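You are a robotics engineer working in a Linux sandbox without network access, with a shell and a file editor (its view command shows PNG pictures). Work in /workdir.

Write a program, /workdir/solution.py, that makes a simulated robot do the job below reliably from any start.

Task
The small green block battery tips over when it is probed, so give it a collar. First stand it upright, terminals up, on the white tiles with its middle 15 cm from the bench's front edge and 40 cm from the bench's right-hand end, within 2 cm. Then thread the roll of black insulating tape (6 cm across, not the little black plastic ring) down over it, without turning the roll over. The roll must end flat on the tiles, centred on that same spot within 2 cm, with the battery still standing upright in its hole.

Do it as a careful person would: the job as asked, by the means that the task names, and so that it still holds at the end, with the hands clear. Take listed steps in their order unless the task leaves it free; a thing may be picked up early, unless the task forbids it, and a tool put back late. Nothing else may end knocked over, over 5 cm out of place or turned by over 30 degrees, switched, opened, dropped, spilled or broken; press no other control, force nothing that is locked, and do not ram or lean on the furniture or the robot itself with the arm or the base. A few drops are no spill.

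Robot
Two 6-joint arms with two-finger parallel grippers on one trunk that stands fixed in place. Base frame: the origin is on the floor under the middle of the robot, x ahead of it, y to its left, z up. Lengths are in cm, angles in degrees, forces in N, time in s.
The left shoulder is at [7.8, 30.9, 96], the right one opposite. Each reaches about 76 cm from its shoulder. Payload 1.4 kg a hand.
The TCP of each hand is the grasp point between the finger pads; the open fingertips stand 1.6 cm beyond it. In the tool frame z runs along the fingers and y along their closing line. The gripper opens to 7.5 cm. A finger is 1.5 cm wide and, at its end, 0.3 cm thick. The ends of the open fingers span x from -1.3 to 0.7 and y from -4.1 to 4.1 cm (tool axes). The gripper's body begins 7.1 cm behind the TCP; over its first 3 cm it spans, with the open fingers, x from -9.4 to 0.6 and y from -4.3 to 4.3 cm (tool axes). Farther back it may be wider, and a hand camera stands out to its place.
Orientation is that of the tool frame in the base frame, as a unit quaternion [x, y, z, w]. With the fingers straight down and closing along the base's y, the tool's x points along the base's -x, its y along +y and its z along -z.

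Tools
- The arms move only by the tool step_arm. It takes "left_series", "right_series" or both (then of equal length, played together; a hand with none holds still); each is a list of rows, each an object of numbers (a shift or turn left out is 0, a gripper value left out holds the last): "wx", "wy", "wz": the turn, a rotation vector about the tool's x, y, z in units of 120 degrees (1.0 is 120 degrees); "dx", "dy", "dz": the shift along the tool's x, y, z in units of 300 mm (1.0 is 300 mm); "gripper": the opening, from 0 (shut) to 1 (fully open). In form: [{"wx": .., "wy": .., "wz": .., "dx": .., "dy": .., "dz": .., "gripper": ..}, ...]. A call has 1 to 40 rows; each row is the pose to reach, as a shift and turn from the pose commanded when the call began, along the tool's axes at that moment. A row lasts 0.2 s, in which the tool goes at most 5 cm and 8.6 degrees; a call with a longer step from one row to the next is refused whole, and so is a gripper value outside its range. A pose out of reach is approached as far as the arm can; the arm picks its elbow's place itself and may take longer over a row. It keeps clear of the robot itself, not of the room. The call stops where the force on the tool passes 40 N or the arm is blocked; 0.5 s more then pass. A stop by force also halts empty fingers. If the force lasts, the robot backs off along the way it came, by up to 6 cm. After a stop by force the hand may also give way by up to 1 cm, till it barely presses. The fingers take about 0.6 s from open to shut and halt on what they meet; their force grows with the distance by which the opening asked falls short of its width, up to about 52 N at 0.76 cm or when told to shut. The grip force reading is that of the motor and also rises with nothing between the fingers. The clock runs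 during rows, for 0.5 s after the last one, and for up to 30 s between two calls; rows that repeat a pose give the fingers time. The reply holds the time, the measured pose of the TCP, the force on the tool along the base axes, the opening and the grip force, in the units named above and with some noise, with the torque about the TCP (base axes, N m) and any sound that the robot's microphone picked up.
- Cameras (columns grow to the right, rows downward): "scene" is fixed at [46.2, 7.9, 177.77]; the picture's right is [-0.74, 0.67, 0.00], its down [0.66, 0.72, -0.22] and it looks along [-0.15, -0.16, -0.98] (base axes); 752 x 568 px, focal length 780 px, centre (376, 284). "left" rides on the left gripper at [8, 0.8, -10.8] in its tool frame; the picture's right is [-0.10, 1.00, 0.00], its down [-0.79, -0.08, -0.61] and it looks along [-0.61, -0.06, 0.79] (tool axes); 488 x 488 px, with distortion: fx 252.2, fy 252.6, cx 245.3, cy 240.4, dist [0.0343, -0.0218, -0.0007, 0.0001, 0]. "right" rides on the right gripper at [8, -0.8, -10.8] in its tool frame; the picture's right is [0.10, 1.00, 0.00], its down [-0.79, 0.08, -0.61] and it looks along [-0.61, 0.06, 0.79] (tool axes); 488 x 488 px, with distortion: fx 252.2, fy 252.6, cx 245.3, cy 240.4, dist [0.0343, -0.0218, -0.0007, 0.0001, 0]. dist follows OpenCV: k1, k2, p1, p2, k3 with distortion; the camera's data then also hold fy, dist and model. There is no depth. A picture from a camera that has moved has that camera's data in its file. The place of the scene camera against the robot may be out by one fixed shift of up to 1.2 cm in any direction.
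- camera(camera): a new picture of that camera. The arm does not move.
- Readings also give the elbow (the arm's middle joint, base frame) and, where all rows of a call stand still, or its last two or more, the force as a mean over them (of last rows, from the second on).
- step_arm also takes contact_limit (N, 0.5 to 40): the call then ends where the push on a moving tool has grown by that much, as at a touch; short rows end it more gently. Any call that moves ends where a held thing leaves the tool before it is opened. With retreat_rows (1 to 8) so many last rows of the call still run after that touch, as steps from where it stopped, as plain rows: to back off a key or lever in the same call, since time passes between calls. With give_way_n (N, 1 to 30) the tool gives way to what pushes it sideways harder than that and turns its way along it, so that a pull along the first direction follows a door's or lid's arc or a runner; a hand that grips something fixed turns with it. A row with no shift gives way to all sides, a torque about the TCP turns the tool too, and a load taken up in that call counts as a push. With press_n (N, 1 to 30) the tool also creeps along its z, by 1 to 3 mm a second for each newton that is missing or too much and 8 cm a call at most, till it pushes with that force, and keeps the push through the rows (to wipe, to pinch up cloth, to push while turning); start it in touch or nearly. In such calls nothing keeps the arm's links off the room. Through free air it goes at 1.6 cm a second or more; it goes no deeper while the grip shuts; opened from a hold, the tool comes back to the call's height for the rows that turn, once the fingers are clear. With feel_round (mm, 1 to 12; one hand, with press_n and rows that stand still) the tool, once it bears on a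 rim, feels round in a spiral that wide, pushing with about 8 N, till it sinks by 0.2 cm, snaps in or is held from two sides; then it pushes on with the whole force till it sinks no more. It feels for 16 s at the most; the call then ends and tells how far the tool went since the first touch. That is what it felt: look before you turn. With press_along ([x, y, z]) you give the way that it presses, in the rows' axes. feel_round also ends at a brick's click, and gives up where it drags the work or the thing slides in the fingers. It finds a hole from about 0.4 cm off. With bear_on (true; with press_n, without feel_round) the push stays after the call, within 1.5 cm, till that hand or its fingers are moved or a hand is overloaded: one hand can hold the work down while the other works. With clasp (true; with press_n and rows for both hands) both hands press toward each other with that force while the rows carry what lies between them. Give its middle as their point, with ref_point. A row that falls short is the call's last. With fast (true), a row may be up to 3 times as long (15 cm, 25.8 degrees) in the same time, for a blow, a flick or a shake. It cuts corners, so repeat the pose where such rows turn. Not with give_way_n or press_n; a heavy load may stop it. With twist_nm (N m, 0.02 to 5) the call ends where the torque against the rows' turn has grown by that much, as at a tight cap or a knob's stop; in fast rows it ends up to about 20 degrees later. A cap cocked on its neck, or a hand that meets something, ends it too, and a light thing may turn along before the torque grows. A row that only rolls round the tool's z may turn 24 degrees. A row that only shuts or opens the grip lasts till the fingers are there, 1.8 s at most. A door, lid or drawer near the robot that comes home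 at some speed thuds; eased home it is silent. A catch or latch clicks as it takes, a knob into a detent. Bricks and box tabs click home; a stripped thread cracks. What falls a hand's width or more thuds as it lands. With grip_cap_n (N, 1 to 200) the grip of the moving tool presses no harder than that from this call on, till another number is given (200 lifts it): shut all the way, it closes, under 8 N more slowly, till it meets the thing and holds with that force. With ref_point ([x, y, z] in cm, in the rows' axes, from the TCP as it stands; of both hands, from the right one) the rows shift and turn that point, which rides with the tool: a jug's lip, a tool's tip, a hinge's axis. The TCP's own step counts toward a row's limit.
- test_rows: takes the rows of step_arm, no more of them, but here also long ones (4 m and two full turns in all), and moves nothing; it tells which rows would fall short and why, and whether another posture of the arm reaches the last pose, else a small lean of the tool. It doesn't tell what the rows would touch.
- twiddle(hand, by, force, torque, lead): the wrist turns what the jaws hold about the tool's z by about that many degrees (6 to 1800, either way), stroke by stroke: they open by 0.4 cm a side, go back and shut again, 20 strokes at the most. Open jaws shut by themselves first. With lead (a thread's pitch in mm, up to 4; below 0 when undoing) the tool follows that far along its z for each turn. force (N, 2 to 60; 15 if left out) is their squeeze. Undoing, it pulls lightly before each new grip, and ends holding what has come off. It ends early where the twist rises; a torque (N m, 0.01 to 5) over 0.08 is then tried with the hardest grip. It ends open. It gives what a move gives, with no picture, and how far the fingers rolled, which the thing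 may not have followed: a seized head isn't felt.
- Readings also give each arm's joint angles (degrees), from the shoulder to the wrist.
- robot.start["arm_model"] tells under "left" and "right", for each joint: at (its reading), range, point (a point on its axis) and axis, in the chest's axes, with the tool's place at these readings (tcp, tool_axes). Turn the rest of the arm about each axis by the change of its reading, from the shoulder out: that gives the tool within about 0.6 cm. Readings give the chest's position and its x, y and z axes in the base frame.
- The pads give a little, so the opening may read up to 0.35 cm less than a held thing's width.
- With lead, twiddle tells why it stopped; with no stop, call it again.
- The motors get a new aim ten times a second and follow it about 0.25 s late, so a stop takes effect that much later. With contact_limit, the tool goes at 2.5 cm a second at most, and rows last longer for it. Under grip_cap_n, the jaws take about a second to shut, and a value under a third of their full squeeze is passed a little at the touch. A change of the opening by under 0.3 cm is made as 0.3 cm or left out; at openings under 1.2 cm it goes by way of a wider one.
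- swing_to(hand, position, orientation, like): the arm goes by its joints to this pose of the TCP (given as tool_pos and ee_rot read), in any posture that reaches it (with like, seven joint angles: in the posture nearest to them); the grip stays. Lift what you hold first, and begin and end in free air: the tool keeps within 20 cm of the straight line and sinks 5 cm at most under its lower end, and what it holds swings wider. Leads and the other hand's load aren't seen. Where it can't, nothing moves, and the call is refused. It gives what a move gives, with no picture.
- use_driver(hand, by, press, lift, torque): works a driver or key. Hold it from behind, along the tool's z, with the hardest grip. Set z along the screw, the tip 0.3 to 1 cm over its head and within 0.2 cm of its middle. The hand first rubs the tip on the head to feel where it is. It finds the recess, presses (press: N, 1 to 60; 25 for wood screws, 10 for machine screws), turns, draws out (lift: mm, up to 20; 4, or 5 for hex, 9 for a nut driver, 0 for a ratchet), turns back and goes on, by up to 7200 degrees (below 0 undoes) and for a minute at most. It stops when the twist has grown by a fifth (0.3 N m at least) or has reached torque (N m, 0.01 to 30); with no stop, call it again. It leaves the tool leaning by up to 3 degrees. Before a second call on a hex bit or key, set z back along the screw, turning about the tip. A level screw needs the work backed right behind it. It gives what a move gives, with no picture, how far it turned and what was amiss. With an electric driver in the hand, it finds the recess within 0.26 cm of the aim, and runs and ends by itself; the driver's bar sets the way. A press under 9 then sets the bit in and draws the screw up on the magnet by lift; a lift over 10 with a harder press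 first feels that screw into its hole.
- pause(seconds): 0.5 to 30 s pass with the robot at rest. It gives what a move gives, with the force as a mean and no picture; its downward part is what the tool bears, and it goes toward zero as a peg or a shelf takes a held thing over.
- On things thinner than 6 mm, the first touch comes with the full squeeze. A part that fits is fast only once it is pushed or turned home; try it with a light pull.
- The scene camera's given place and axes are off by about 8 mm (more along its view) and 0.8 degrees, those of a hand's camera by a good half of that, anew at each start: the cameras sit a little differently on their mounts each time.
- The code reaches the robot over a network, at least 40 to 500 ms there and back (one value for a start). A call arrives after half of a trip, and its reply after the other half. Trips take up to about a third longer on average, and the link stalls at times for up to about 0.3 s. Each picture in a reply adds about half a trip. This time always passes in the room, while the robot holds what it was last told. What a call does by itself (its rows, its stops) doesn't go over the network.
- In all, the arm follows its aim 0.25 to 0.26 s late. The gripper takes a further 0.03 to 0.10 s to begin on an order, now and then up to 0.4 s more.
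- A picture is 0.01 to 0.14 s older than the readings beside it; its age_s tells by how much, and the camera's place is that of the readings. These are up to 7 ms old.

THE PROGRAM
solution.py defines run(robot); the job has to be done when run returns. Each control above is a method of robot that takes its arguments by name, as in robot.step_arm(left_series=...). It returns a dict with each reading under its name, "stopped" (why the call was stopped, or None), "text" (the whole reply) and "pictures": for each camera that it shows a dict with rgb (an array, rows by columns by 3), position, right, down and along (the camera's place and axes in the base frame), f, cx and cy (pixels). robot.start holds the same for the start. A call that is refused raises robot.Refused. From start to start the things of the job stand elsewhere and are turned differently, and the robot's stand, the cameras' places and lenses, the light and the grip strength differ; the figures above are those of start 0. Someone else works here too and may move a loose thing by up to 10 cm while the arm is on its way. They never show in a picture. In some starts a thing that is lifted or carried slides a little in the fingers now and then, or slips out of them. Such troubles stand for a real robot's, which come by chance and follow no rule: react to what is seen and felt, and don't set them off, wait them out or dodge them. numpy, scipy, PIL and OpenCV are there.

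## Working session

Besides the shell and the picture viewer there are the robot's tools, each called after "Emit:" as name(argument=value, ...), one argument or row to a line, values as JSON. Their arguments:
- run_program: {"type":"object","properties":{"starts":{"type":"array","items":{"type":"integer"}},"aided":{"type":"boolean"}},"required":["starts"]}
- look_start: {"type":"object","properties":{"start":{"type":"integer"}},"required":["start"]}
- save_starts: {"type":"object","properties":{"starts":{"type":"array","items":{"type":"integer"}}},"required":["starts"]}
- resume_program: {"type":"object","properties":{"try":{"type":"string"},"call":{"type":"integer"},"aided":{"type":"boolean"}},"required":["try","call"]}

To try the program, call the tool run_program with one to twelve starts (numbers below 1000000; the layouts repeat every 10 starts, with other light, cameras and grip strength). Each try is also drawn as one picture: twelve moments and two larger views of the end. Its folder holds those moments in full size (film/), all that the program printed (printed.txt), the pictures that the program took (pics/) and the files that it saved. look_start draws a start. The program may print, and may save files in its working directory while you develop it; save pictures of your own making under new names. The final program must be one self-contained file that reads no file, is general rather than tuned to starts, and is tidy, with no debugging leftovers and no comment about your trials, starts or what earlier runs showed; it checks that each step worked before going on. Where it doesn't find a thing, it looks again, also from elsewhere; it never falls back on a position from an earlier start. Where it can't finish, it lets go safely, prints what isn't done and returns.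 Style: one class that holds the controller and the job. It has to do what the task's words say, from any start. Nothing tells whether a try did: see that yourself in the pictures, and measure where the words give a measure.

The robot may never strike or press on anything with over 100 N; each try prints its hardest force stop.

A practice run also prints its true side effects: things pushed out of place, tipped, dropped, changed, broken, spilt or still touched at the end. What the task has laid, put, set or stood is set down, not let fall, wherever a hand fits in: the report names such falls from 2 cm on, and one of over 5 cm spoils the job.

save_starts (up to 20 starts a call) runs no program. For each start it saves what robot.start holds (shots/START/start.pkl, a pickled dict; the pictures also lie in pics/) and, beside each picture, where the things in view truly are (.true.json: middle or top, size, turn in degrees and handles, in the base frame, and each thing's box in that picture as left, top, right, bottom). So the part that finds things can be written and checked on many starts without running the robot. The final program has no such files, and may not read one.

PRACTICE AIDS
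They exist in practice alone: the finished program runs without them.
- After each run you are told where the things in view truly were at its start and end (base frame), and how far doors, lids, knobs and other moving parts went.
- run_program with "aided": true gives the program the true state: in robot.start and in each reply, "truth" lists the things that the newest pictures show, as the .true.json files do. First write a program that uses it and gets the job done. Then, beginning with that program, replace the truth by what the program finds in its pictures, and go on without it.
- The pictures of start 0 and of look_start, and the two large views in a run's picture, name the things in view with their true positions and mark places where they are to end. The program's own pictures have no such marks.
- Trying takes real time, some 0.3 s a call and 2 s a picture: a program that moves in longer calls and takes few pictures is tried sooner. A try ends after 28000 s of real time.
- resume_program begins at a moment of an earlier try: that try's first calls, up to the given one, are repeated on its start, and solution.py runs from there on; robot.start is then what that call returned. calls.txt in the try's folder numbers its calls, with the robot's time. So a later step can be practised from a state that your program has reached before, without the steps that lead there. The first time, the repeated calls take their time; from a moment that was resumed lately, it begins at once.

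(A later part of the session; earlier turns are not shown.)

```bash
cd /workdir/dev; sed -n 1,350p p2.py
```

```text
# ---------------------------------------------------------------- the job

class CollarJob:
    """Looks, does the next step that is due and looks again, until the battery has its collar.

    A step that doesn't go as planned raises RuntimeError; the hand then lets go
    safely, and the job goes on from what the cameras show.
    """

    def __init__(self, robot):
        self.robot = robot
        self.setbacks = (RuntimeError, robot.Refused)
        self.hands = {name: make_hand(robot.start, name) for name in HANDS}
        self.battery = SimpleNamespace(name="battery", parts=BATTERY, pose=None, last=None, evidence=0.0)
        self.roll = SimpleNamespace(name="roll of tape", parts=ROLL, pose=None, last=None, tumbled=False)
        self.bench = self.spot = self.cells = self.clutter = None
        self.first_views = [self.photograph(self.hands[name], robot.start["pictures"][name]) for name in HANDS]

    def run(self):
        repeats = []
        for step in range(MOST_STEPS + 1):
            try:
                self.let_go()
                offset = yawed(137 * step)[:2, 0] * step / 3    # of the lookouts, so that a new search has new views
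                if self.spot is None:
                    self.find_bench(offset)
                self.find_things(offset)
                if self.is_collared() or step == MOST_STEPS or len(repeats) == MOST_REPEATS:
                    break
                self.next_step()
                repeats = []
            except self.setbacks as setback:
                print(f"Setback: {setback}.")
                repeats = [each for each in repeats if each == str(setback)] + [str(setback)]
                if len(repeats) > MOST_REPEATS:
                    break
        try:
            self.let_go()
            for hand in self.hands.values():
                self.park(hand)
        except self.setbacks as setback:
            print(f"Not done: the hands are not back at rest, as {setback}.")
        self.report()

    def report(self):
        if self.is_collared():
            print("Done: the battery stands on its spot, with the roll flat around it.")
        elif self.is_on_spot():
            print("Not done: the battery stands on its spot, but the roll is not known to lie around it.")
        else:
            print("Not done: the battery is not known to stand on its spot, and it has no collar.")
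        if self.roll.tumbled:
            print("Not sure: the roll tumbled on the way, and its top was told only from where it came to rest.")

    # ------------------------------------------------------------ the state of the job

    def other(self, thing):
        return self.roll if thing is self.battery else self.battery

    def partner(self, hand):
        return next(other for other in self.hands.values() if other is not hand)

    def height(self, thing, pose):
        """How far above the bench a thing's lowest point is in this pose."""
        return placed(pose, solid(thing))[:, 2].min() - self.bench.height

    def tip_height(self, pose):
        return placed(pose, FINGER_END)[:, 2].min() - self.bench.height

    def is_resting(self, thing):
        return (thing.pose is not None and tilt(thing.pose[:3, :3] @ upper_axis(thing.pose)) < 4
                and self.height(thing, thing.pose) < 0.3)

    def is_upright(self, thing):
        return self.is_resting(thing) and thing.pose[2, 2] > 0.9

    def has_fallen(self, thing):
        """Whether it was last known well above the bench, from where it can tumble."""
        return thing.last is not None and self.height(thing, thing.last) > 3

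    def is_on_spot(self, within=SPOT_TOLERANCE):
        return self.is_upright(self.battery) and apart(self.battery.pose[:3, 3], self.spot) < within

    def is_collared(self):
        roll = self.roll
        return (self.is_on_spot() and self.is_upright(roll) and apart(roll.pose[:3, 3], self.spot) < SPOT_TOLERANCE
                and apart(roll.pose[:3, 3], self.battery.pose[:3, 3]) < 1.0)

    # ------------------------------------------------------------ the steps

    def next_step(self):
        """Make the most direct move for which there is a safe plan; the others only make one possible."""
        battery, roll = self.battery, self.roll
        roll_aside = (roll, UP, self.free_place(roll), False)
        if roll.pose[2, 2] < 0.7:    # from upside down it takes two moves, by way of its edge
            ups = SIDES if roll.pose[2, 2] < -0.7 else [UP]
            moves = [(roll, up, self.free_place(roll), False) for up in (*ups, upper_axis(roll.pose))]
        elif self.is_on_spot(SPOT_TOLERANCE - 0.4):
            moves = [(roll, UP, battery.pose[:3, 3], True), roll_aside]
        else:
            moves = [(battery, up, self.free_place(battery), False) for up in (UP, upper_axis(battery.pose))]
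            moves.append(roll_aside)
            if battery.pose[2, 2] > 0.7:
                moves.insert(0, (battery, UP, self.roomy_spot(), False))
            if apart(roll.pose[:3, 3], self.spot) < 6.5 or apart(roll.pose[:3, 3], battery.pose[:3, 3]) < 3:
                moves.insert(0, roll_aside)
        for thing, up, place, threading in moves:
            plan = self.plan(thing, up, place, threading)
            if plan:
                self.pick(plan.hand, thing, plan.grip)
                if threading:
                    self.thread(plan.hand)
                else:
                    self.put(plan.hand, up, place)
                return
        for thing in (battery, roll):
            self.forget(thing)
        raise RuntimeError("there is no safe way to take hold of the things as they lie")

    def pick(self, hand, thing, grip):
        """Come down round the thing, shut the fingers and lift it a little."""
        self.park(self.partner(hand))
        planned = thing.pose
        self.swing(hand, shifted(grip, UP * (HOVER_HEIGHT - self.tip_height(grip))))
        over = posts_of(thing)[0, 2] - self.bench.height + 0.8 - self.tip_height(grip)
        for height in (over, 0, 0):
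            self.look(hand)
            if thing.pose is None or np.any(abs(difference(planned, thing.pose)) > spread(12, 1.2)):
                raise RuntimeError(f"the {thing.name} is no longer as it was")
            if height == over:
                self.set_gap(hand, self.opening(thing, np.linalg.inv(grip) @ planned))
            goal = thing.pose @ np.linalg.inv(planned) @ grip
            self.settle(hand, shifted(goal, UP * height), 0.3 if height else 0.15, 0.4 if height else 0.15)
        load = np.linalg.inv(hand.pose) @ thing.pose
        load[1, 3] = 0
        self.set_gap(hand, 0, grip_cap_n=GRIP_FORCE)
        self.forget(thing)
        if abs(hand.gap - width(thing, load) + 0.15) > 0.55:
            raise RuntimeError(f"the fingers did not close on the {thing.name} as they should")
        hand.held, hand.load = thing, load
        self.glide(hand, [shifted(hand.pose, UP * CARRY_HEIGHT)], 0.5)
        self.look(hand)
        if np.linalg.norm(hand.load[:3, 3] - load[:3, 3]) > 0.7:
            self.release(hand)
            raise RuntimeError(f"the {thing.name} slid in the fingers as it was lifted")

    def put(self, hand, up, place):
        """Carry what the hand holds to a place and set it down with this one of its axes up."""
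        placing = self.best_placing(hand, up, place)

        def goal_at(height):
            pose = self.placing_pose(hand.held, hand.load, up, place, placing.heading, placing.slant)
            return shifted(pose, UP * height)

        self.carry(hand, goal_at(0))
        self.look(hand)
        self.settle(hand, goal_at(0.7), 0.25, 0.3)
        self.look(hand)
        self.glide(hand, [goal_at(-0.12)], 0.5)
        self.release(hand)

    def thread(self, hand):
        """Bring the roll over the battery, and lower it by stages, centring it anew at each."""
        def battery_foot():
            if not self.is_on_spot():
                raise RuntimeError("the battery no longer stands on its spot")
            return placed(self.battery.pose, -BATTERY_HALF * UP)

        def goal_at(height):
            return shifted(self.placing_pose(self.roll, hand.load, UP, battery_foot(), heading, 0), UP * height)

        def centre_at(height, tolerance):
            for _ in range(4):
                self.settle(hand, goal_at(height), 0.7 * tolerance, 0.2, pace=0.3)
                self.look(hand)
                miss = difference(hand.pose, goal_at(height))
                if np.hypot(*miss[3:5]) < tolerance and abs(miss[5]) < 0.3:
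                    return

        heading = self.best_placing(hand, UP, battery_foot(), threading=True).heading
        top = 2 * BATTERY_HALF[2]
        self.carry(hand, goal_at(top + 1.3))
        self.look(hand)
        centre_at(top + 1.2, 0.25)
        for _ in range(4):
            centre_at(top + 0.4, 0.09)
            self.glide(hand, [goal_at(top - 0.8)], 0.3)
            self.look(hand)
            if self.height(self.roll, hand.pose @ hand.load) < top - 0.4:
                break
        else:
            raise RuntimeError("the roll does not go over the battery")
        for height in (top - 2.0, 1.2):
            centre_at(height, 0.17)
        self.glide(hand, [goal_at(-0.12)], 0.3)
        self.release(hand)
        self.look(hand, must_see=self.battery)

    def release(self, hand):
        """Make sure that the load is down, open the fingers, rise and look at the result."""
        thing = hand.held
        for _ in range(3):
            self.look(hand)
            height = min(self.height(thing, hand.pose @ hand.load), self.tip_height(hand.pose))
            if height < 0.15:
                break
            self.glide(hand, [shifted(hand.pose, -UP * (height + 0.12))], 0.3)
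        thing.pose = rested(thing, hand.pose @ hand.load, self.bench.height)
        hand.held = None
        self.set_gap(hand, hand.gap + 0.5, self.opening(thing, hand.load))
        self.rise(hand)
        self.look(hand, must_see=thing)

    def let_go(self):
        """Set down whatever a hand still holds, and bring low hands up."""
        for hand in self.hands.values():
            if hand.held:
                try:
                    self.put(hand, upper_axis(hand.pose @ hand.load), self.free_place(hand.held, hand.pose[:3, 3]))
                except self.setbacks as setback:
                    print(f"Setback: {setback}.")
            if hand.held:
                self.release(hand)
            if self.spot is not None and self.tip_height(hand.pose) < HOVER_HEIGHT - 2:
                self.set_gap(hand, min(hand.gap + 0.5, FULL_OPENING), min(hand.gap + 2, FULL_OPENING))
                self.rise(hand)
                self.look(hand)

    # ------------------------------------------------------------ planning

    def posts(self, thing=None):
        """The clutter on the bench, and this thing, as posts (x, y, top, radius)."""
        cells = self.cells[::2, ::2][self.clutter[::2, ::2]]
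        posts = np.c_[cells[:, :2], np.full((len(cells), 2), [self.bench.height + 1.2, 0.3])]
        if thing and thing.pose is not None:
            return np.vstack([posts, posts_of(thing)])
        if thing is self.battery and thing.last is not None:    # it may have fallen any way
            return np.vstack([posts, [*thing.last[:2, 3], self.bench.height + 4.9, 5.0]])
        return posts

    def roomy_spot(self):
        """The spot, or a place within its tolerance if something lies where the roll is to go."""
        posts = self.posts()
        places = self.spot + np.vstack([np.zeros(3), circle(0.45, 0, 8), circle(0.9, 0, 12)])
        return max(places, key=lambda place: min(room_at(place, posts), ROLL_RADIUS + 0.8)
                   - 0.2 * apart(place, self.spot))

    def free_place(self, thing, near=None):
        """A clear place to set a thing down: near a given one, or else where both hands reach well."""
        posts = self.posts(self.other(thing))
        near = np.array([self.bench.corner[0] + 6, 0]) if near is None else near
        places = [np.array([self.bench.corner[0] + x, y, self.bench.height])
                  for x in range(6, 22, 2) for y in range(-24, 25, 2)]
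        keep_off = 10 if thing is self.roll else 0
        return min(places, key=lambda place: apart(place, near) - 8 * min(room_at(place, posts), 6.5)
                   - 8 * min(apart(place, self.spot), keep_off))

    def opening(self, thing, load):
        return min(width(thing, load) + 2.6, FULL_OPENING)

    def grips(self, thing):
        """Poses of the tool round the thing, with their heading."""
        level = rested(thing, thing.pose, self.bench.height)
        centre, tips = level[:3, 3], 0.4
        leans = (5, 12, 20, 28, 36, 44) if level[2, 2] > 0.7 else (-46, -38, -30, 5, 20, 36, 44, 50)
        if thing is self.roll and abs(level[2, 2]) > 0.7:
            headings = range(-135, 136, 15)
        elif thing is self.roll:
            headings, centre, tips = bearing(level[:3, 2]) + np.array([0, 180]), placed(level, 0.4 * UP), 2.1
        elif abs(level[2, 2]) > 0.7:
            headings, tips = bearing(level[:3, 0]) + np.array([0, 90, 180, 270]), 1.6
        else:
            headings, centre = bearing(level[:3, 2]) + np.array([0, 90, 180, 270]), placed(level, 0.6 * UP)
        for heading, lean in itertools.product(headings, leans):
            pose = tool_pose(np.zeros(3), heading, lean)
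            pose = shifted(pose, np.r_[(centre - placed(pose, PAD))[:2], tips - self.tip_height(pose)])
            yield thing.pose @ np.linalg.inv(level) @ pose, (heading + 180) % 360 - 180

    def placing_pose(self, thing, load, up, place, heading, slant):
        """The tool's pose that has its load on the bench at this place, with this one of its axes up."""
        axis = load[:3, :3] @ up
        side = np.eye(3)[1] - axis[1] * axis
        side /= np.linalg.norm(side)
        pose = make_pose(yawed(heading) @ turn([0, np.radians(slant), 0]) @ [np.cross(side, axis), side, axis], 0)
        height = min(self.height(thing, pose @ load), self.tip_height(pose))
        return shifted(pose, np.r_[place[:2] - (pose @ load)[:2, 3], -height])

    def rating(self, hand, pose, gap, posts):
        """How well a hand can take up a pose at the bench and rise from it; None if it can't."""
        balls = hand_balls(gap)
        over_bench = min((placed(pose, balls[:, :3])[:, 2] - balls[:, 3])[balls[:, 2] < -2]) - self.bench.height
        room = min(clearance(pose, balls, posts), over_bench + 0.3)
        if room < 0.2 or self.tip_height(pose) < -0.01:
            return None
        joints, ease = true_inverse(hand, pose)
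        if ease < 4:
            return None
        joints, ease_above = true_inverse(hand, shifted(pose, UP * (HOVER_HEIGHT - self.tip_height(pose))), joints)
        if ease_above < 0:
            return None
        lean = 180 - tilt(pose[:3, 2])
        return (min(room, 2) + min(ease, ease_above + 3, 20) / 10 - abs(lean - 20) / 25
                - (np.degrees(joints[4]) - 90) ** 2 / 4000)

    def placings(self, hand, thing, load, up, place, threading, known):
        """The ways in which a hand can set a load down at a place; `known` keeps their ratings."""
        posts = self.posts(None if threading else self.other(thing))
        slants = (0,) if threading else (0, -10, 10)
        for heading, slant in itertools.product(range(-135, 136, 15), slants):
            pose = self.placing_pose(thing, load, up, place, heading, slant)
            key = (hand.name, *pose.round(1).ravel())
            if key not in known:
                known[key] = self.rating(hand, pose, self.opening(thing, load), posts)
            if known[key] is not None and self.height(thing, pose @ load) < 0.5:
                outward = (pose @ load)[0, 2]    # a thing on its side is best stood up with its top towards the robot
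                yield SimpleNamespace(heading=heading, slant=slant, rating=known[key] - abs(slant) / 5 - 2 * outward)

    def best_placing(self, hand, up, place, threading=False):
        heading = bearing(hand.pose[:3, 1] @ yawed(90))
        placings = [placing for placing in self.placings(hand, hand.held, hand.load, up, place, threading, {})
                    if abs(placing.heading - heading) < 165]
        if not placings:
            raise RuntimeError(f"the {hand.held.name} can't be set down there as it is held")
        return max(placings, key=lambda placing: placing.rating - abs(placing.heading - heading) / 300)

    def plan(self, thing, up, place, threading):
        """The best hand and grip for moving a thing to a place, or None."""
        plans, known = [], {}
        posts = self.posts(self.other(thing))
        for hand, (grip, heading) in itertools.product(self.hands.values(), self.grips(thing)):
            load = np.linalg.inv(grip) @ thing.pose
            rating = self.rating(hand, grip, self.opening(thing, load), posts)
            if rating is None or abs(load[1, :3] @ up) > 0.5:
                continue
            for placing in self.placings(hand, thing, load, up, place, threading, known):
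                swivel = abs(placing.heading - heading)
                if swivel < 150:
                    plans.append(SimpleNamespace(hand=hand, grip=grip, rating=rating + placing.rating - swivel / 300))
        return max(plans, key=lambda plan: plan.rating, default=None)

    # ------------------------------------------------------------ seeing

    def photograph(self, hand, picture=None):
        view = make_view(picture or self.robot.camera(camera=hand.name)["pictures"][hand.name])
        view.hand, view.gap, view.joints = hand, hand.gap, hand.joints
        view.lines = straight_lines(view)
        return view
```

```bash
cd /workdir/dev; sed -n 351,700p p2.py
```

```text
    def locate(self, view):
        """Match a view to the joints, and correct what is known of its arm's errors by that."""
        hand = view.hand
        if hand.covariance is None:
            hand.error = np.zeros(12)
            hand.covariance = np.diag(np.r_[np.radians([0.7, 0.7, 0.7, 2, 2, 2]), spread(1.5, 0.5)] ** 2)
        else:
            moved = np.degrees(abs(view.joints - hand.last_seen).max())
            drift = np.r_[0.6 * JOINT_PLAY, spread(0.1 + 0.008 * moved, 0.035 + 0.004 * moved)]
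            hand.covariance += np.diag(drift ** 2)
        hand.last_seen = view.joints
        slopes = error_slopes(hand.arm, view.joints)
        tool = true_pose(hand, view.joints)
        view.pose = tool @ hand.mount
        before = slopes @ hand.covariance @ slopes.T
        change, after, count = match_joints(view, self.bench, tool[:3, 3], before)
        for slack in (np.diag(spread(2, 0.6) ** 2), np.diag(spread(4, 2) ** 2)):
            if count < 4:
                retry = match_joints(view, self.bench, tool[:3, 3], before + slack, squaring_turn(view))
                if retry[2] >= max(4, count + 2) or retry[2] >= count + 3:
                    change, after, count = retry
                    hand.covariance[6:, 6:] += slack
                    before = before + slack
        tool = nudged(tool, change)
        gain = hand.covariance @ slopes.T @ np.linalg.inv(before)
        hand.error = hand.error + gain @ (difference(forward(hand.arm, view.joints)[0], tool) - slopes @ hand.error)
        hand.covariance = hand.covariance - gain @ (before - after) @ gain.T
        hand.pose = true_pose(hand, hand.joints)
        view.pose, view.joint_count = tool @ hand.mount, count
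        view.free = beside_fingers(seen_from(view, hand.mount), view.gap)

    def find_bench(self, offset):
        """Look round until the bench's front edge and right-hand end are seen, then find the things."""
        views = list(self.first_views)
        for count, (name, place) in enumerate(LOOKOUTS):
            if self.look_out(self.hands[name], place + offset):
                views.insert(0, self.photograph(self.hands[name]))
                if count >= 3 and self.measure_bench(views):
                    break
        else:
            raise RuntimeError("the corner of the bench is not to be seen")
        self.spot = np.r_[self.bench.corner + [SPOT_FROM_FRONT, SPOT_FROM_END], self.bench.height]
        x, y = np.meshgrid(np.arange(0.5, 32, 0.25), np.arange(0.5, 90, 0.25))
        self.cells = np.stack([x, y, 0 * x], axis=-1) + np.r_[self.bench.corner, self.bench.height]
        self.clutter = np.zeros(x.shape, bool)
        views = [view for view in views if view.joint_count >= 3]
        for thing in (self.battery, self.roll):
            self.search(thing, views)
        for view in reversed(views):
            self.map_clutter(view)

    def measure_bench(self, views):
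        """Find the cameras' mounts, the tiles and the bench's corner; true if two views agree on its end."""
        for hand in self.hands.values():
            mount = true_mount([view for view in views if view.hand is hand], hand.stated_mount)
            if mount is None:
                return False
            hand.mount = mount
        for view in views:
            tool = forward(view.hand.arm, view.joints)[0]
            view.pose = tool @ view.hand.mount
            view.pose = pivoted(view.pose, tool[:3, 3], np.r_[squaring_turn(view), 0, 0, 0])
        self.bench = tile_grid(views)
        for axis in (0, 1, 0, 1):
            for hand in self.hands.values():
                hand.covariance = None
            for view in views:
                self.locate(view)
            located = [view for view in views if view.joint_count >= 3]
            edge = bench_edge(located, self.bench, axis)
            if edge is None:
                return False
            self.bench.corner[axis] = edge
        ends = [bench_edge([view], self.bench, 1) for view in located]
        return sum(end is not None and abs(end - edge) < 0.6 for end in ends) >= 2

    def find_things(self, offset):
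        """Look for a thing whose place is not known: where it last was, then from the lookouts."""
        for thing in (self.battery, self.roll):
            lookouts = LOOKOUTS if thing.last is None else sorted(
                LOOKOUTS + [(name, thing.last[:2, 3]) for name in HANDS],
                key=lambda lookout: apart(np.array(lookout[1]), thing.last[:2, 3])
                + 0.1 * apart(self.hands[lookout[0]].arm.points[0], thing.last[:2, 3]))
            views = []
            for name, place in lookouts:
                if thing.pose is None and self.look_out(self.hands[name], place + offset):
                    views = [self.look(self.hands[name])] + views[:2]
                    if thing.pose is None and len(views) > 1:
                        self.search(thing, views)
            if thing.pose is None:
                raise RuntimeError(f"the {thing.name} is not to be seen")

    def look(self, hand, must_see=None):
        """Take a picture with a hand, and bring up to date all that it shows."""
        view = self.photograph(hand)
        self.locate(view)
        if hand.held:
            self.measure_load(hand, view)
            view.free = without(view, hand.held, hand.pose @ hand.load)
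        for thing in (self.battery, self.roll):
            if thing.pose is not None:
                self.watch(thing, view, thing is must_see)
            if thing.pose is None and thing is not hand.held:
                self.search(thing, [view])
        if self.battery.pose is None and not hand.held and self.is_upright(self.roll):
            pose, agreement = battery_in_hole(view, self.roll.pose)
            if agreement > 0.65:
                self.battery.pose = pose
        self.map_clutter(view)
        return view

    def forget(self, thing):
        thing.last, thing.pose = thing.pose, None

    def fit_resting(self, thing, views, guess, swivel):
        looks_round = thing is self.roll and abs(guess[2, 2]) > 0.7
        doubt = spread([0.3, 0.3, 0.01 if looks_round else swivel], [1, 1, 0.04])
        return fit(thing.parts, views, rested(thing, guess, self.bench.height), doubt)

    def watch(self, thing, view, must_see):
        """Refine a thing's pose from a view, or forget it if the view shows that it has gone."""
        if self.is_resting(thing):
            result = self.fit_resting(thing, [view], thing.pose, 3)
        else:
            result = fit(thing.parts, [view], thing.pose, spread(4, 0.4))
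        if result.support > 0.4 and result.conflict < 0.1:
            thing.pose = result.pose
            self.note_terminals(thing, [view] if result.support > 0.7 else [])
        elif must_see or all(each.conflict > max(0.2, 0.6 * each.support)
                             for each in (result, fit(thing.parts, [view], thing.pose, spread(1, 1), (2,)))):
            self.forget(thing)

    def search(self, thing, views):
        """Try the thing's outline, in each way that it can lie, on all patches of its colour."""
        ways = [np.eye(3), turn([np.pi / 2, 0, 0]), turn([0, np.pi / 2, 0])]
        if thing is self.roll:
            attitudes, patch, sizes = ways[:1], ROLL_HALF_HEIGHT * UP, (2.5, 7.5)
            if thing.tumbled or self.has_fallen(thing):
                attitudes += [yawed(yaw) @ ways[1] for yaw in range(0, 360, 30)]
        else:
            attitudes = [yawed(yaw) @ way for way in ways for yaw in (0, 45, 90, 135)]
            patch, sizes = np.zeros(3), (1.5, 8.5)
        results, tried = [], []
        for view in views:
            sights, angles = colour_patches(view, thing)
            places = on_level(view.pose, sights, self.bench.height + 2 * ROLL_HALF_HEIGHT)
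            for sight, angle, place in zip(sights, angles, places):
                size = angle * (place - view.pose[:3, 3]) @ view.pose[:3, 2]
                inside = place[:2] - self.bench.corner
                if (not (sizes[0] < size < sizes[1] and -1 < inside[0] < 33 and -1 < inside[1] < 100)
                        or any(apart(place, other) < 1 for other in tried)):
                    continue
                tried.append(place)
                showing = [other for other in views
                           if other is view or sample(other.free, project(other, place[None, None]))[0, 0] > 0.5]
                for axes in attitudes:
                    guess = rested(thing, make_pose(axes, place), self.bench.height)
                    guess[:3, 3] = on_level(view.pose, sight[None], placed(guess, patch)[2])[0] - axes @ patch
                    results.append(self.fit_resting(thing, showing, guess, 20))
        best = max(results, key=lambda result: result.merit, default=None)
        if best and best.merit > 0.45:
            thing.pose, thing.evidence = best.pose, 0.0
            self.note_terminals(thing, best.views)
            if thing is self.roll and thing.last is not None:
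                self.note_tumble()
            patches = cv2.connectedComponents(self.clutter.astype(np.uint8))[1]    # it may have been taken for clutter
            under = np.linalg.norm(self.cells[..., :2] - best.pose[:2, 3], axis=-1) < ROLL_RADIUS
            self.clutter &= ~np.isin(patches, patches[under])

    def note_terminals(self, thing, views):
        """Keep the battery's z axis pointing to the end at which its terminals are seen."""
        if thing is self.battery:
            thing.evidence += sum(terminal_evidence(view, thing.pose) for view in views)
            if thing.evidence < 0:
                thing.pose, thing.evidence = thing.pose @ END_FOR_END, -thing.evidence

    def note_tumble(self):
        """Keep the roll's z axis pointing to its top. Its faces look alike, so this goes by where it is found again."""
        roll, fallen = self.roll, self.has_fallen(self.roll)
        top, place = roll.last[:3, 2], roll.pose[:3, 3]
        if abs(top @ roll.pose[:3, 2]) < 0.35:    # onto its edge or off it: it tips the way that it goes
            way = place - (self.spot if fallen else roll.last[:3, 3])
            top, roll.tumbled = np.cross(np.cross(UP, way), top), True
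        elif fallen and apart(place, roll.last[:3, 3]) > 5:    # it gets that far only by a somersault
            top, roll.tumbled = -top, True
        if top @ roll.pose[:3, 2] < 0:
            roll.pose = roll.pose @ END_FOR_END

    def measure_load(self, hand, view):
        """Find anew how the load sits between the fingers, where it may have slid or turned."""
        parts, camera, other = hand.held.parts, seen_from(view, hand.mount), self.other(hand.held)
        if other.pose is not None and apart(other.pose[:3, 3], hand.pose[:3, 3]) > 3.5:
            camera.free = without(view, other, other.pose)
        doubt = spread([1, 2.5, 1], [0.4, 0.1, 0.4])
        best = fit(parts, [camera], hand.load, doubt, (6, 4, 3, 2, 2))
        for pitches in ((0,), (-12, 12, -24, 24)):    # a turn is hard to see, and is assumed only if no slide fits
            if best.support > 0.45 and best.conflict < 0.03:
                break
            for pitch, drop in itertools.product(pitches, (0, 0.6, 1.2, 1.8, 2.4)):
                slide = np.r_[0, np.radians(pitch), 0, -drop * hand.pose[2, :3]]
                result = fit(parts, [camera], nudged(hand.load, slide), doubt)
                result.merit -= 0.08 + abs(pitch) / 60
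                best = max(best, result, key=lambda result: result.merit)
        if best.merit > 0.2:
            hand.load = best.pose

    def map_clutter(self, view):
        """Note where the view shows something other than tiles, battery and roll."""
        for thing in (self.battery, self.roll):
            if thing.pose is not None:
                view = seen_from(view, view.pose, free=without(view, thing, thing.pose))
        pixels = project(view, self.cells)
        offsets = self.cells - view.pose[:3, 3]
        seen = ((sample(view.free, pixels) > 0.99) & (offsets @ view.pose[:3, 2] > 3)
                & (np.linalg.norm(offsets, axis=-1) < -2.2 * offsets[..., 2]))
        dark = (sample(view.image, pixels).min(axis=-1) < 0.38) & seen
        dark = cv2.morphologyEx(dark.astype(np.uint8), cv2.MORPH_OPEN, np.ones((3, 3), np.uint8)) > 0
        self.clutter = np.where(seen, dark, self.clutter)

    # ------------------------------------------------------------ moving

    def check(self, hand, reply):
        """Take in the reply to a move, and make sure that nothing went amiss in it."""
        for name, each in self.hands.items():
            motors = read_joints(each.arm, reply, name)
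            each.joints = np.clip(each.joints, motors - JOINT_PLAY, motors + JOINT_PLAY)
            each.pose, each.gap = true_pose(each, each.joints), reply[f"{name}_finger_gap"]
        if reply["stopped"]:
            hand.aim = read_joints(hand.arm, reply, hand.name)
        if hand.held and (hand.gap < 0.55 * width(hand.held, hand.load) or "left the tool" in str(reply["stopped"])):
            thing, hand.held = hand.held, None
            thing.last = hand.pose @ hand.load
            raise RuntimeError(f"the {thing.name} has slipped out of the fingers")
        if reply["stopped"]:
            raise RuntimeError(f"the {hand.name} arm was stopped: {reply['stopped']}")

    def set_gap(self, hand, *gaps, **options):
        rows = [{"gripper": float(gap / FULL_OPENING)} for gap in gaps for _ in range(2)]
        self.check(hand, self.robot.step_arm(**{f"{hand.name}_series": rows}, **options))

    def swing(self, hand, pose):
        """Go to a pose well above the bench, by the joints, and wait till the arm has stopped swaying."""
        joints = np.clip(true_inverse(hand, pose)[0], *(hand.arm.limits + [0.03, -0.03]).T)
        command = forward(hand.arm, joints)[0]
        like = np.zeros(7)
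        like[hand.arm.moving] = np.degrees(joints)
        reply = self.robot.swing_to(hand=hand.name, position=command[:3, 3].tolist(), like=like.tolist(),
                                    orientation=Rotation.from_matrix(command[:3, :3]).as_quat().tolist())
        hand.aim, hand.parked = joints, False
        self.check(hand, reply)
        self.check(hand, self.robot.pause(seconds=SWAY_TIME))

    def glide(self, hand, goals, pace):
        """Move along straight lines, by `pace` a row, each joint led by as much as it lags.

        Returns the way that each joint last went (0 up, 1 down, -1 not at all) and by how much it missed.
        """
        poses = in_steps(hand.pose, goals, pace, 3 * pace)
        last_step = difference(poses[-1], ([hand.pose] + poses)[-2])
        poses[-1:] = [nudged(poses[-1], share * last_step) for share in (0.5, 0.2, 0, 0, 0)]
        joints = anchor = hand.joints
        lead, ways, aims = hand.aim - joints, np.full(6, -1), []
        for pose in poses:
            previous = joints
            joints, margin = true_inverse(hand, pose, joints)
            if margin < -0.8:
                raise RuntimeError(f"the way is out of the {hand.name} arm's reach")
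            going = abs(joints - anchor) > np.radians(0.06)
            ways, anchor = np.where(going, joints < anchor, ways), np.where(going, joints, anchor)
            slack = np.where(ways < 0, 0, hand.lag[ways, range(6)] - lead)
            count = int(abs(slack).max() / np.radians(0.4))
            aims += [previous + lead + slack * (step + 1) / count for step in range(count)]
            lead = lead + slack
            aims.append(joints + lead)
        for first in range(0, len(aims), 40):
            origin, rows = np.linalg.inv(forward(hand.arm, hand.aim)[0]), []
            for aim in aims[first:first + 40]:
                step = difference(np.eye(4), origin @ forward(hand.arm, aim)[0])
                rows.append(dict(zip(ROW_KEYS, (step / ROW_UNITS).tolist())))
            reply = self.robot.step_arm(**{f"{hand.name}_series": rows})
            hand.aim = aim
            self.check(hand, reply)
        return ways, joints - hand.joints

    def settle(self, hand, goal, level, upright, pace=0.8):
        """Glide to a goal until it is met within these tolerances, and learn from the misses how the joints lag."""
        for _ in range(4):
            if np.all(abs(difference(hand.pose, goal)) < spread(1.2, [level, level, upright])):
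                return
            ways, misses = self.glide(hand, [goal], pace)
            for joint in np.nonzero(ways >= 0)[0]:
                hand.lag[ways[joint], joint] += 0.5 * np.clip(misses[joint], -0.01, 0.01)

    def carry(self, hand, goal):
        """Take the load to just above a goal, low over the bench and well over what stands in the way."""
        load = placed(hand.load, solid(hand.held))[::3]
        balls = np.vstack([hand_balls(hand.gap), np.c_[load, np.full(len(load), 0.7)]])
        posts = self.posts(self.other(hand.held))
        poses = [hand.pose] + in_steps(hand.pose, [goal], 1.0, 4)
        for index, pose in enumerate(poses):
            pose = shifted(pose, UP * (CARRY_HEIGHT - self.height(hand.held, pose @ hand.load)))
            while clearance(pose, balls, posts) < 1.0:
                pose = shifted(pose, UP * 0.2)
            poses[index] = pose
        places = np.array([pose[:3, 3] for pose in poses])
        heights = (places[:, 2] - 1.5 * np.linalg.norm(places[:, None, :2] - places[:, :2], axis=2)).max(axis=1)
        heights[-1] = max(heights[-1], goal[2, 3])
        self.glide(hand, [shifted(pose, UP * (height - pose[2, 3])) for pose, height in zip(poses, heights)], 1.6)

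    def rise(self, hand):
        """Go straight up, as far as the arm reaches, and open the fingers wide."""
        goal = shifted(hand.pose, UP * (HOVER_HEIGHT - self.tip_height(hand.pose)))
        self.glide(hand, [true_pose(hand, true_inverse(hand, goal, hand.joints)[0])], 1.0)
        self.set_gap(hand, FULL_OPENING)

    def park(self, hand):
        if not hand.parked:
            shoulder = hand.arm.points[0]
            self.swing(hand, tool_pose([shoulder[0] + 22, 1.2 * shoulder[1], 100], 0, 0))
            hand.parked = True

    def look_out(self, hand, place):
        """Bring a hand's camera where it sees a place from as high and as steeply as the arm allows."""
        heading = bearing(np.subtract(place, hand.arm.points[0, :2]))
        for lean, height in itertools.product((0, 10, 20, 30), (100, 97)):
            pose = tool_pose([0, 0, height], heading, lean)
            seen = on_level(pose @ hand.mount, np.array([[0, -0.43, 1]]), height - 19)[0]
            pose = shifted(pose, np.r_[place - seen[:2], 0])
            if inverse(hand.arm, pose)[1] > 3:
                if apart(pose[:3, 3], self.partner(hand).pose[:3, 3]) < 28:
                    self.park(self.partner(hand))
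                self.swing(hand, pose)
                return True
        return False


def run(robot):
    CollarJob(robot).run()
```

```bash
cd /workdir/dev; cat t56.py; echo ------; cat mis.py; echo ------; cat dbg.py; echo -----; cat audit.py; echo ----; cat ends.py; ls ../runs | tail -15
```

```text
from t34 import *
mode,N=sys.argv[1],int(sys.argv[2]);rng=np.random.default_rng(int(sys.argv[3]));C=Counter()
for n in range(N):
    s=n%10;j=job(s);t=j.roll;t.tumbled=True
    j.battery.pose=rested(j.battery,make_pose(yawed(rng.uniform(0,180)),j.spot),j.bench.height)
    while 1:
        a=rng.uniform(0,360)
        if mode=='edge': P=make_pose(yawed(a)@turn([0,np.pi/2,0]),j.spot+yawed(a)[:,0]*2.6)
        else: P=make_pose(END_FOR_END[:3,:3],j.spot+yawed(a)[:,0]*rng.uniform(7,11))
        P=rested(t,P,j.bench.height)
        if room_at(P[:3,3],j.posts())>3.3 and P[0,3]>j.bench.corner[0]+3: break
    t.pose=P;t0=time.time();res=rehearse(j);C[res]+=1
    print(s,(P[:3,3]-j.spot)[:2],res,j.story,'%.0fs'%(time.time()-t0),flush=True)
print(C)
------


# ---- practice only: staged mishaps ----
import os as _os
MODE = 'XXX'
_state = {'done': False}
def _rng(j):
    return np.random.default_rng(int(abs(np.sum(j.robot.start['left_tool_pos']) * 1000 + np.sum(j.robot.start['right_contact_force']) * 7919)))
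def _raw(j, hand, gap, n=4):
    return j.robot.step_arm(**{f"{hand.name}_series": [{"gripper": gap / 7.5}] * n})
_carry = CollarJob.carry
def _bad_carry(self, hand, goal):
    rng = _rng(self)
    if not _state['done'] and MODE == 'dropB' and hand.held is self.battery:
        _state['done'] = True
        _carry(self, hand, nudged(hand.pose, difference(hand.pose, goal) * rng.choice([0.3, 0.7, 1.0])))
        for k in range(10):
            a = rng.uniform(0, 360)
            g = shifted(pivoted(hand.pose, (hand.pose @ hand.load)[:3, 3], np.r_[yawed(a)[:, 0] * np.radians(33), 0, 0, 0]), UP * 1.0)
            if true_inverse(hand, g, hand.joints)[1] > 3 and (placed(g, hand_balls(7.5)[:, :3])[:, 2] - hand_balls(7.5)[:, 3]).min() > self.bench.height + 0.5: break
        back = shifted(hand.pose, UP * 3)
        self.glide(hand, [g], 1.0)
        print('staged: battery let fall, axis', round(a))
        _raw(self, hand, 7.5, 6)
        held, hand.held = hand.held, None
        self.glide(hand, [back], 1.0)
        hand.held = held
        self.check(hand, _raw(self, hand, 0))
    if not _state['done'] and MODE == 'dropR' and hand.held is self.roll:
        _state['done'] = True
        d, a = rng.choice([0.5, 0.8, 1.2, 1.8, 2.5, 3.2]), rng.uniform(0, 360)
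        _carry(self, hand, shifted(goal, yawed(a)[:, 0] * d))
        print('staged: roll let fall, off by', d, round(a))
        _raw(self, hand, 7.5, 6)
        held, hand.held = hand.held, None
        self.glide(hand, [shifted(hand.pose, UP * 2.5)], 1.0)
        hand.held = held
        self.check(hand, _raw(self, hand, 0))
    _carry(self, hand, goal)
CollarJob.carry = _bad_carry
_glide = CollarJob.glide
def _bad_glide(self, hand, goals, pace):
    out = _glide(self, hand, goals, pace)
    if not _state['done'] and MODE == 'dropA' and hand.held is self.roll and self.is_on_spot():
        P = hand.pose @ hand.load
        if apart(P[:3, 3], self.battery.pose[:3, 3]) < 0.6 and self.height(self.roll, P) < _rng(self).choice([4.2, 3.0]):
            _state['done'] = True
            print('staged: roll let fall around the battery from', round(self.height(self.roll, P), 1))
            _raw(self, hand, 7.5, 6)
            r = _raw(self, hand, 0)
            print('gap', r[hand.name + '_finger_gap'])
            self.check(hand, r)
    return out
CollarJob.glide = _bad_glide
_carry2 = CollarJob.carry
def _drop_on(self, hand, goal):
    if MODE == 'dropT' and hand.held is self.roll and _state.setdefault('n', 0) < DROPS and self.is_on_spot() and apart((goal @ hand.load)[:3, 3], self.battery.pose[:3, 3]) < 1:
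        rng = _state.setdefault('rng', _rng(self)); _state['n'] += 1
        way = (hand.pose @ hand.load - goal @ hand.load)[:3, 3] * [1, 1, 0]; way /= np.linalg.norm(way)
        d = rng.uniform(0.2, 4.6)
        _carry2(self, hand, shifted(goal, way * d))
        print(f'staged: roll let fall {d:.1f} short of the battery')
        _raw(self, hand, 6.7, 3)
        held, hand.held = hand.held, None
        self.glide(hand, [shifted(hand.pose, -way * min(d, 1.2))], 1.6)
        hand.held = held
        self.check(hand, _raw(self, hand, 0))
    _carry2(self, hand, goal)
DROPS = 1
CollarJob.carry = _drop_on
def _truth(j):
    for n, k, r in j.robot.log[::-1]:
        for t in r.get('truth') or []:
            if t['name'] == 'insulating tape': return t
_nt = CollarJob.note_tumble
def _note(self):
    _nt(self); t = _truth(self); r = self.roll
    if r.tumbled or self.has_fallen(r):
        print(f"  refound: went {apart(r.pose[:3,3], r.last[:3,3]):.1f}, from spot {apart(r.pose[:3,3], self.spot):.1f}, believed {tilt(r.pose[:3,2]):.0f}, true {t and t['tilt']}")
CollarJob.note_tumble = _note
------


# ---- development tracing ----
np.set_printoptions(precision=2, suppress=True, linewidth=200)
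_trace = []
def _wrap(name, show):
    f = getattr(CollarJob, name)
    def g(self, *a, **k):
        try:
            return f(self, *a, **k)
        finally:
            _trace.append(f"[{len(getattr(self.robot, 'log', []))}] {name} " + show(self, *a, **k))
            open('trace.txt', 'a').write(_trace[-1] + '\n')
    setattr(CollarJob, name, g)
def _thing(j, t):
    for h in j.hands.values():
        if h.held is t:
            P = h.pose @ h.load
            return f"held {P[:3,3]-j.spot} t{tilt(P[:3,2]):.1f} in{h.load[:3,3]}"
    return 'None' if t.pose is None else f"{t.pose[:3,3]-j.spot} t{tilt(t.pose[:3,2]):.0f} y{bearing(t.pose[:3,0]):.0f}"
_wrap('look', lambda j, h, **k: f"{h.name[0]} n{j._n} B {_thing(j, j.battery)} R {_thing(j, j.roll)}")
_wrap('settle', lambda j, h, goal, *a, **k: f"miss {difference(goal, h.pose)[3:]} {np.degrees(np.linalg.norm(difference(goal, h.pose)[:3])):.1f}")
_wrap('carry', lambda j, h, goal: f"miss {difference(goal, h.pose)[3:]}")
_wrap('pick', lambda j, h, t, grip: f"{h.name} {t.name} h{bearing(grip[:3,1]@yawed(90)):.0f} l{180-tilt(grip[:3,2]):.0f} gap {h.gap}")
_wrap('find_bench', lambda j, o: f"{j.spot} {vars(j.bench) if j.bench else ''}")
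_loc = CollarJob.locate
def _locate(self, view):
    p = view.hand.pose
    _loc(self, view)
    self._n = f"{view.joint_count} d{np.linalg.norm(difference(p, view.hand.pose)[3:]):.2f}/{np.degrees(np.linalg.norm(difference(p, view.hand.pose)[:3])):.1f}"
CollarJob.locate = _locate
-----
import re,sys,glob,pickle
import numpy as np
np.set_printoptions(precision=1,suppress=True)
for d in sorted(sum([glob.glob(f'/workdir/runs/{p}_start*') for p in sys.argv[1:]],[])):
    T=open(d+'/trace.txt').read().splitlines();L=pickle.load(open(d+'/log.pkl','rb'))
    spot=np.array(re.search(r'\[(.*?)\] find_bench \[(.*?)\]',[t for t in T if 'find_bench' in t][-1])[2].split(),float)
    last={};out=[];err={'B':[],'R':[]};inh={};nmin=9
    for l in T:
        if ' look ' not in l: continue
        i=int(l[1:l.index(']')])-1;tr={t['name'][0]:t for t in L[i][2].get('truth',[]) if t['name'] in('green block battery','insulating tape')}
        for key,n in (('B','g'),('R','i')):
            m=re.search(' '+key+r' (held )?(None|\[(.*?)\] t([\d.]+)( in\[(.*?)\])?)',l);held=bool(m[1])
            if held:
                v=np.array(m[6].split(),float)
                if key in inh and np.linalg.norm(v-inh[key])>0.3: out.append(f"{i}:{key} slid {np.linalg.norm(v-inh[key]):.1f}@{float(m[3].split()[2]):.1f}")
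                elif key not in inh and v[2]>1.7: out.append(f"{i}:{key} slid at lift {v[2]-1:.1f}")
                inh[key]=v
            else: inh.pop(key,None)
            if n in tr:
                c=np.array(tr[n]['centre'])
                if key in last and not held and not last[key][1] and np.linalg.norm(c-last[key][0])>0.25: out.append(f"{i}:{key} moved {np.linalg.norm(c-last[key][0]):.1f}")
                last[key]=(c,held)
                if m[3]: err[key].append((i,np.array(m[3].split(),float)+spot-c,held))
                else: out.append(f"{i}:{key} lost")
    off=np.median([e for k in err for i,e,h in err[k]],axis=0)
    big=[f"{i}:{k}{'h' if h else ''}{e-off}" for k in err for i,e,h in err[k] if np.linalg.norm(e-off)>0.45]
    print(d[-3:],len(L),off,out,big)
----
# crops of the last hand picture of each try round the spot
import sys,glob,json
from mont import *
from PIL import Image
ims=[]
for d in sorted(sum([glob.glob(f'/workdir/runs/{p}_start*') for p in sys.argv[1:]],[])):
    f=sorted(x for x in glob.glob(d+'/pics/*.png') if 'scene' not in x)[-1]
    im=np.array(Image.open(f).convert('RGB'))[0:300,94:394].copy();cv2.putText(im,d.split('start')[-1],(5,25),0,.8,(255,0,255),2);ims.append(im)
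save('m_a.png',montage(ims,6))
026_start823
026_start824
026_start825
026_start826
026_start827
026_start828
026_start829
027_start510
027_start511
027_start513
027_start514
027_start515
027_start516
027_start517
027_start519
```

```bash
cd /workdir/dev; cat t34.py; cp p2.py bak/p2_c11a.py; cp p1.py bak/p1_c11a.py; cp p1b.py bak/p1b_c11a.py; cp p1c.py bak/p1c_c11a.py; ./build.sh dbg.py; nproc; (timeout 500 python t56.py flip 10 1 > o1.txt 2>&1 &) ; timeout 500 python t56.py edge 10 2 > o2.txt 2>&1; sleep 20; cat o1.txt o2.txt
```

```text
# kinematic rehearsal: t34.py mode count
from lib import *
import os,pickle,sys,copy,time
from collections import Counter
np.set_printoptions(precision=1,suppress=True,linewidth=200)
J=pickle.load(open('layouts.pkl','rb'))
def job(s):
    d=copy.deepcopy(J[s]);j=CollarJob.__new__(CollarJob)
    j.hands,j.bench,j.spot,j.cells,j.clutter=d['hands'],d['bench'],d['spot'],d['cells'],d['clutter']
    j.battery=SimpleNamespace(name='battery',parts=BATTERY,pose=d['b'],last=None,evidence=1);j.roll=SimpleNamespace(name='roll',parts=ROLL,pose=d['r'],last=None)
    j.story=[]
    for h in j.hands.values(): h.arm.limits[2,0]=np.radians(float(os.environ.get('E',34)))
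    def pick(hand,thing,grip):
        hand.pose=grip;hand.held=thing;hand.load=np.linalg.inv(grip)@thing.pose;thing.pose=None
        j.story.append(f"{hand.name[0]}{thing.name[0].upper()}{desc(grip)}")
    def put(hand,up,place,*a):
        p=j.best_placing(hand,up,place,*a);hand.pose=j.placing_pose(hand.held,hand.load,up,place,p.heading,p.slant)
        hand.held.pose=rested(hand.held,hand.pose@hand.load,j.bench.height);hand.held=None;j.story[-1]+='>'+desc(hand.pose)+str((place-j.spot)[:2])
    j.pick=pick;j.put=put;j.thread=lambda h:put(h,UP,j.battery.pose[:3,3],True)
    return j
def desc(p):
    h=bearing(p[:3,1]@yawed(90));z=p[:3,2]@yawed(h);return f"(e{min(max(np.degrees(inverse(a,shifted(p,UP*8))[0][2]) for a in ARMS),99):.0f} {h:.0f},{np.degrees(np.arctan2(z[0],-z[2])):.0f})"
ARMS=[h.arm for h in J[0]['hands'].values()]
def rehearse(j,n=6):
    for k in range(n):
        if j.is_collared(): return 'ok',k
        try: j.next_step()
        except RuntimeError as e: return str(e)[:25],k
    return 'loop',n
if __name__=='__main__':
    mode,N=sys.argv[1],int(sys.argv[2]);rng=np.random.default_rng(int(sys.argv[3]) if len(sys.argv)>3 else 0);C=Counter()
    for n in range(N):
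        s=n%10;j=job(s);posts=j.posts()
        while 1:
            a=rng.uniform(0,360);sh=yawed(a)[:,0]*rng.uniform(6,10)
            if mode=='plain': t=j.battery;P=t.pose;break
            if mode=='roll':
                j.battery.pose=rested(j.battery,make_pose(yawed(rng.uniform(0,180)),j.spot),j.bench.height);t=j.roll;P=shifted(J[s]['r'],sh);r=3.6
            elif mode=='bat': t=j.battery;P=shifted(J[s]['b'],sh);r=2.1
            else:
                t=j.battery;u=rng.choice([0,1,1,rng.uniform()]);way=turn([np.pi/2,0,0]) if rng.uniform()<.6 else turn([0,np.pi/2,0])
                if mode=='flip': way=turn([np.pi,0,0])
                P=rested(t,make_pose(yawed(a)@way,J[s]['b'][:3,3]*(1-u)+u*j.spot+yawed(a)@way@UP*3),j.bench.height);r=3
            if room_at(P[:3,3],j.posts(j.other(t)))>r and P[0,3]>j.bench.corner[0]+r-.5: break
        t.pose=P;t0=time.time();res=rehearse(j);C[res]+=1
        if res[0]!='ok' or len(sys.argv)>4: print(s,P[:3,3],(P[:3,3]-j.spot)[:2],'z->%.0f'%bearing(P[:3,2]),res,j.story,'%.0fs'%(time.time()-t0),flush=True)
    print(C)
2
0 [ 7.2 -2.3] ('ok', 4) ['rR(e64 15,50)>(e69 -60,-41)[-9.  -5.2]', 'rR(e45 -60,20)>(e69 0,20)[-9.  -5.2]', 'rR(e99 0,50)>(e75 -75,-40)[-9.  -5.2]', 'rR(e99 30,36)>(e60 30,36)[0. 0.]'] 26s
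1 [-3.3  8. ] ('ok', 3) ['lR(e99 0,44)>(e67 60,-46)[-9.   3.8]', 'rR(e99 60,50)>(e99 135,-40)[-9.   3.8]', 'rR(e80 30,20)>(e58 30,20)[0. 0.]'] 16s
2 [-7.7  5. ] ('ok', 3) ['lR(e99 -15,44)>(e82 42,-37)[-9.   9.2]', 'rR(e99 45,50)>(e99 135,-40)[-9.   9.2]', 'rR(e92 45,20)>(e86 45,20)[0. 0.]'] 18s
3 [ 0.2 -9.2] ('ok', 4) ['rR(e92 15,44)>(e64 -60,-47)[-9.  -4.9]', 'lR(e44 -60,20)>(e58 -30,20)[-9.  -4.9]', 'rR(e96 150,-46)>(e99 45,44)[-9.  -4.9]', 'rR(e99 30,36)>(e61 30,36)[0. 0.]'] 31s
0 [-0.8  2.5] ('ok', 3) ['lR(e56 -73,36)>(e84 -15,36)[-9.  -5.2]', 'rR(e98 -15,50)>(e75 -75,-40)[-9.  -5.2]', 'rR(e99 30,36)>(e60 30,36)[0. 0.]'] 12s
1 [2.2 1.4] ('ok', 3) ['rR(e27 33,20)>(e60 120,20)[-9.   3.8]', 'lR(e99 -60,50)>(e70 60,-40)[-9.   3.8]', 'rR(e80 30,20)>(e58 30,20)[0. 0.]'] 9s
2 [-0.3 -2.6] ('ok', 2) ['rR(e99 82,50)>(e99 135,-40)[-9.   9.2]', 'rR(e92 45,20)>(e86 45,20)[0. 0.]'] 7s
3 [2.4 0.9] ('ok', 4) ['rR(e60 20,44)>(e67 105,44)[-9.  -4.9]', 'lR(e45 -75,20)>(e58 -30,20)[-9.  -4.9]', 'rR(e96 150,-46)>(e99 45,44)[-9.  -4.9]', 'rR(e99 30,36)>(e61 30,36)[0. 0.]'] 20s
4 [-1.4 -2.2] ('ok', 2) ['rR(e97 57,50)>(e92 135,-30)[-9.   9.1]', 'rR(e79 30,28)>(e65 30,28)[0. 0.]'] 8s
5 [1.5 2.1] ('ok', 3) ['rR(e49 54,20)>(e65 105,20)[-9.   9.2]', 'lR(e99 -75,50)>(e69 60,-40)[-9.   9.2]', 'rR(e79 30,20)>(e69 30,20)[0. 0.]'] 6s
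6 [-1.3 -2.3] ('ok', 2) ['rR(e99 61,50)>(e99 135,-40)[-9.   4.6]', 'rR(e79 30,20)>(e59 30,20)[0. 0.]'] 5s
7 [-1.7 -1.9] ('ok', 2) ['rR(e99 48,50)>(e94 -75,-40)[-9.  -4.3]', 'lR(e73 -45,20)>(e44 -45,20)[0. 0.]'] 4s
8 [-1.1 -2.4] ('ok', 2) ['rR(e99 66,50)>(e99 135,-40)[-9.   4.3]', 'lR(e92 -45,20)>(e60 -45,20)[0. 0.]'] 5s
9 [1.  2.4] ('ok', 3) ['rR(e57 67,36)>(e71 120,36)[-9.  -4.9]', 'lR(e99 -60,50)>(e62 60,-30)[-9.  -4.9]', 'rR(e99 30,28)>(e63 30,28)[0. 0.]'] 9s
Counter({('ok', 2): 5, ('ok', 3): 4, ('ok', 4): 1})
```

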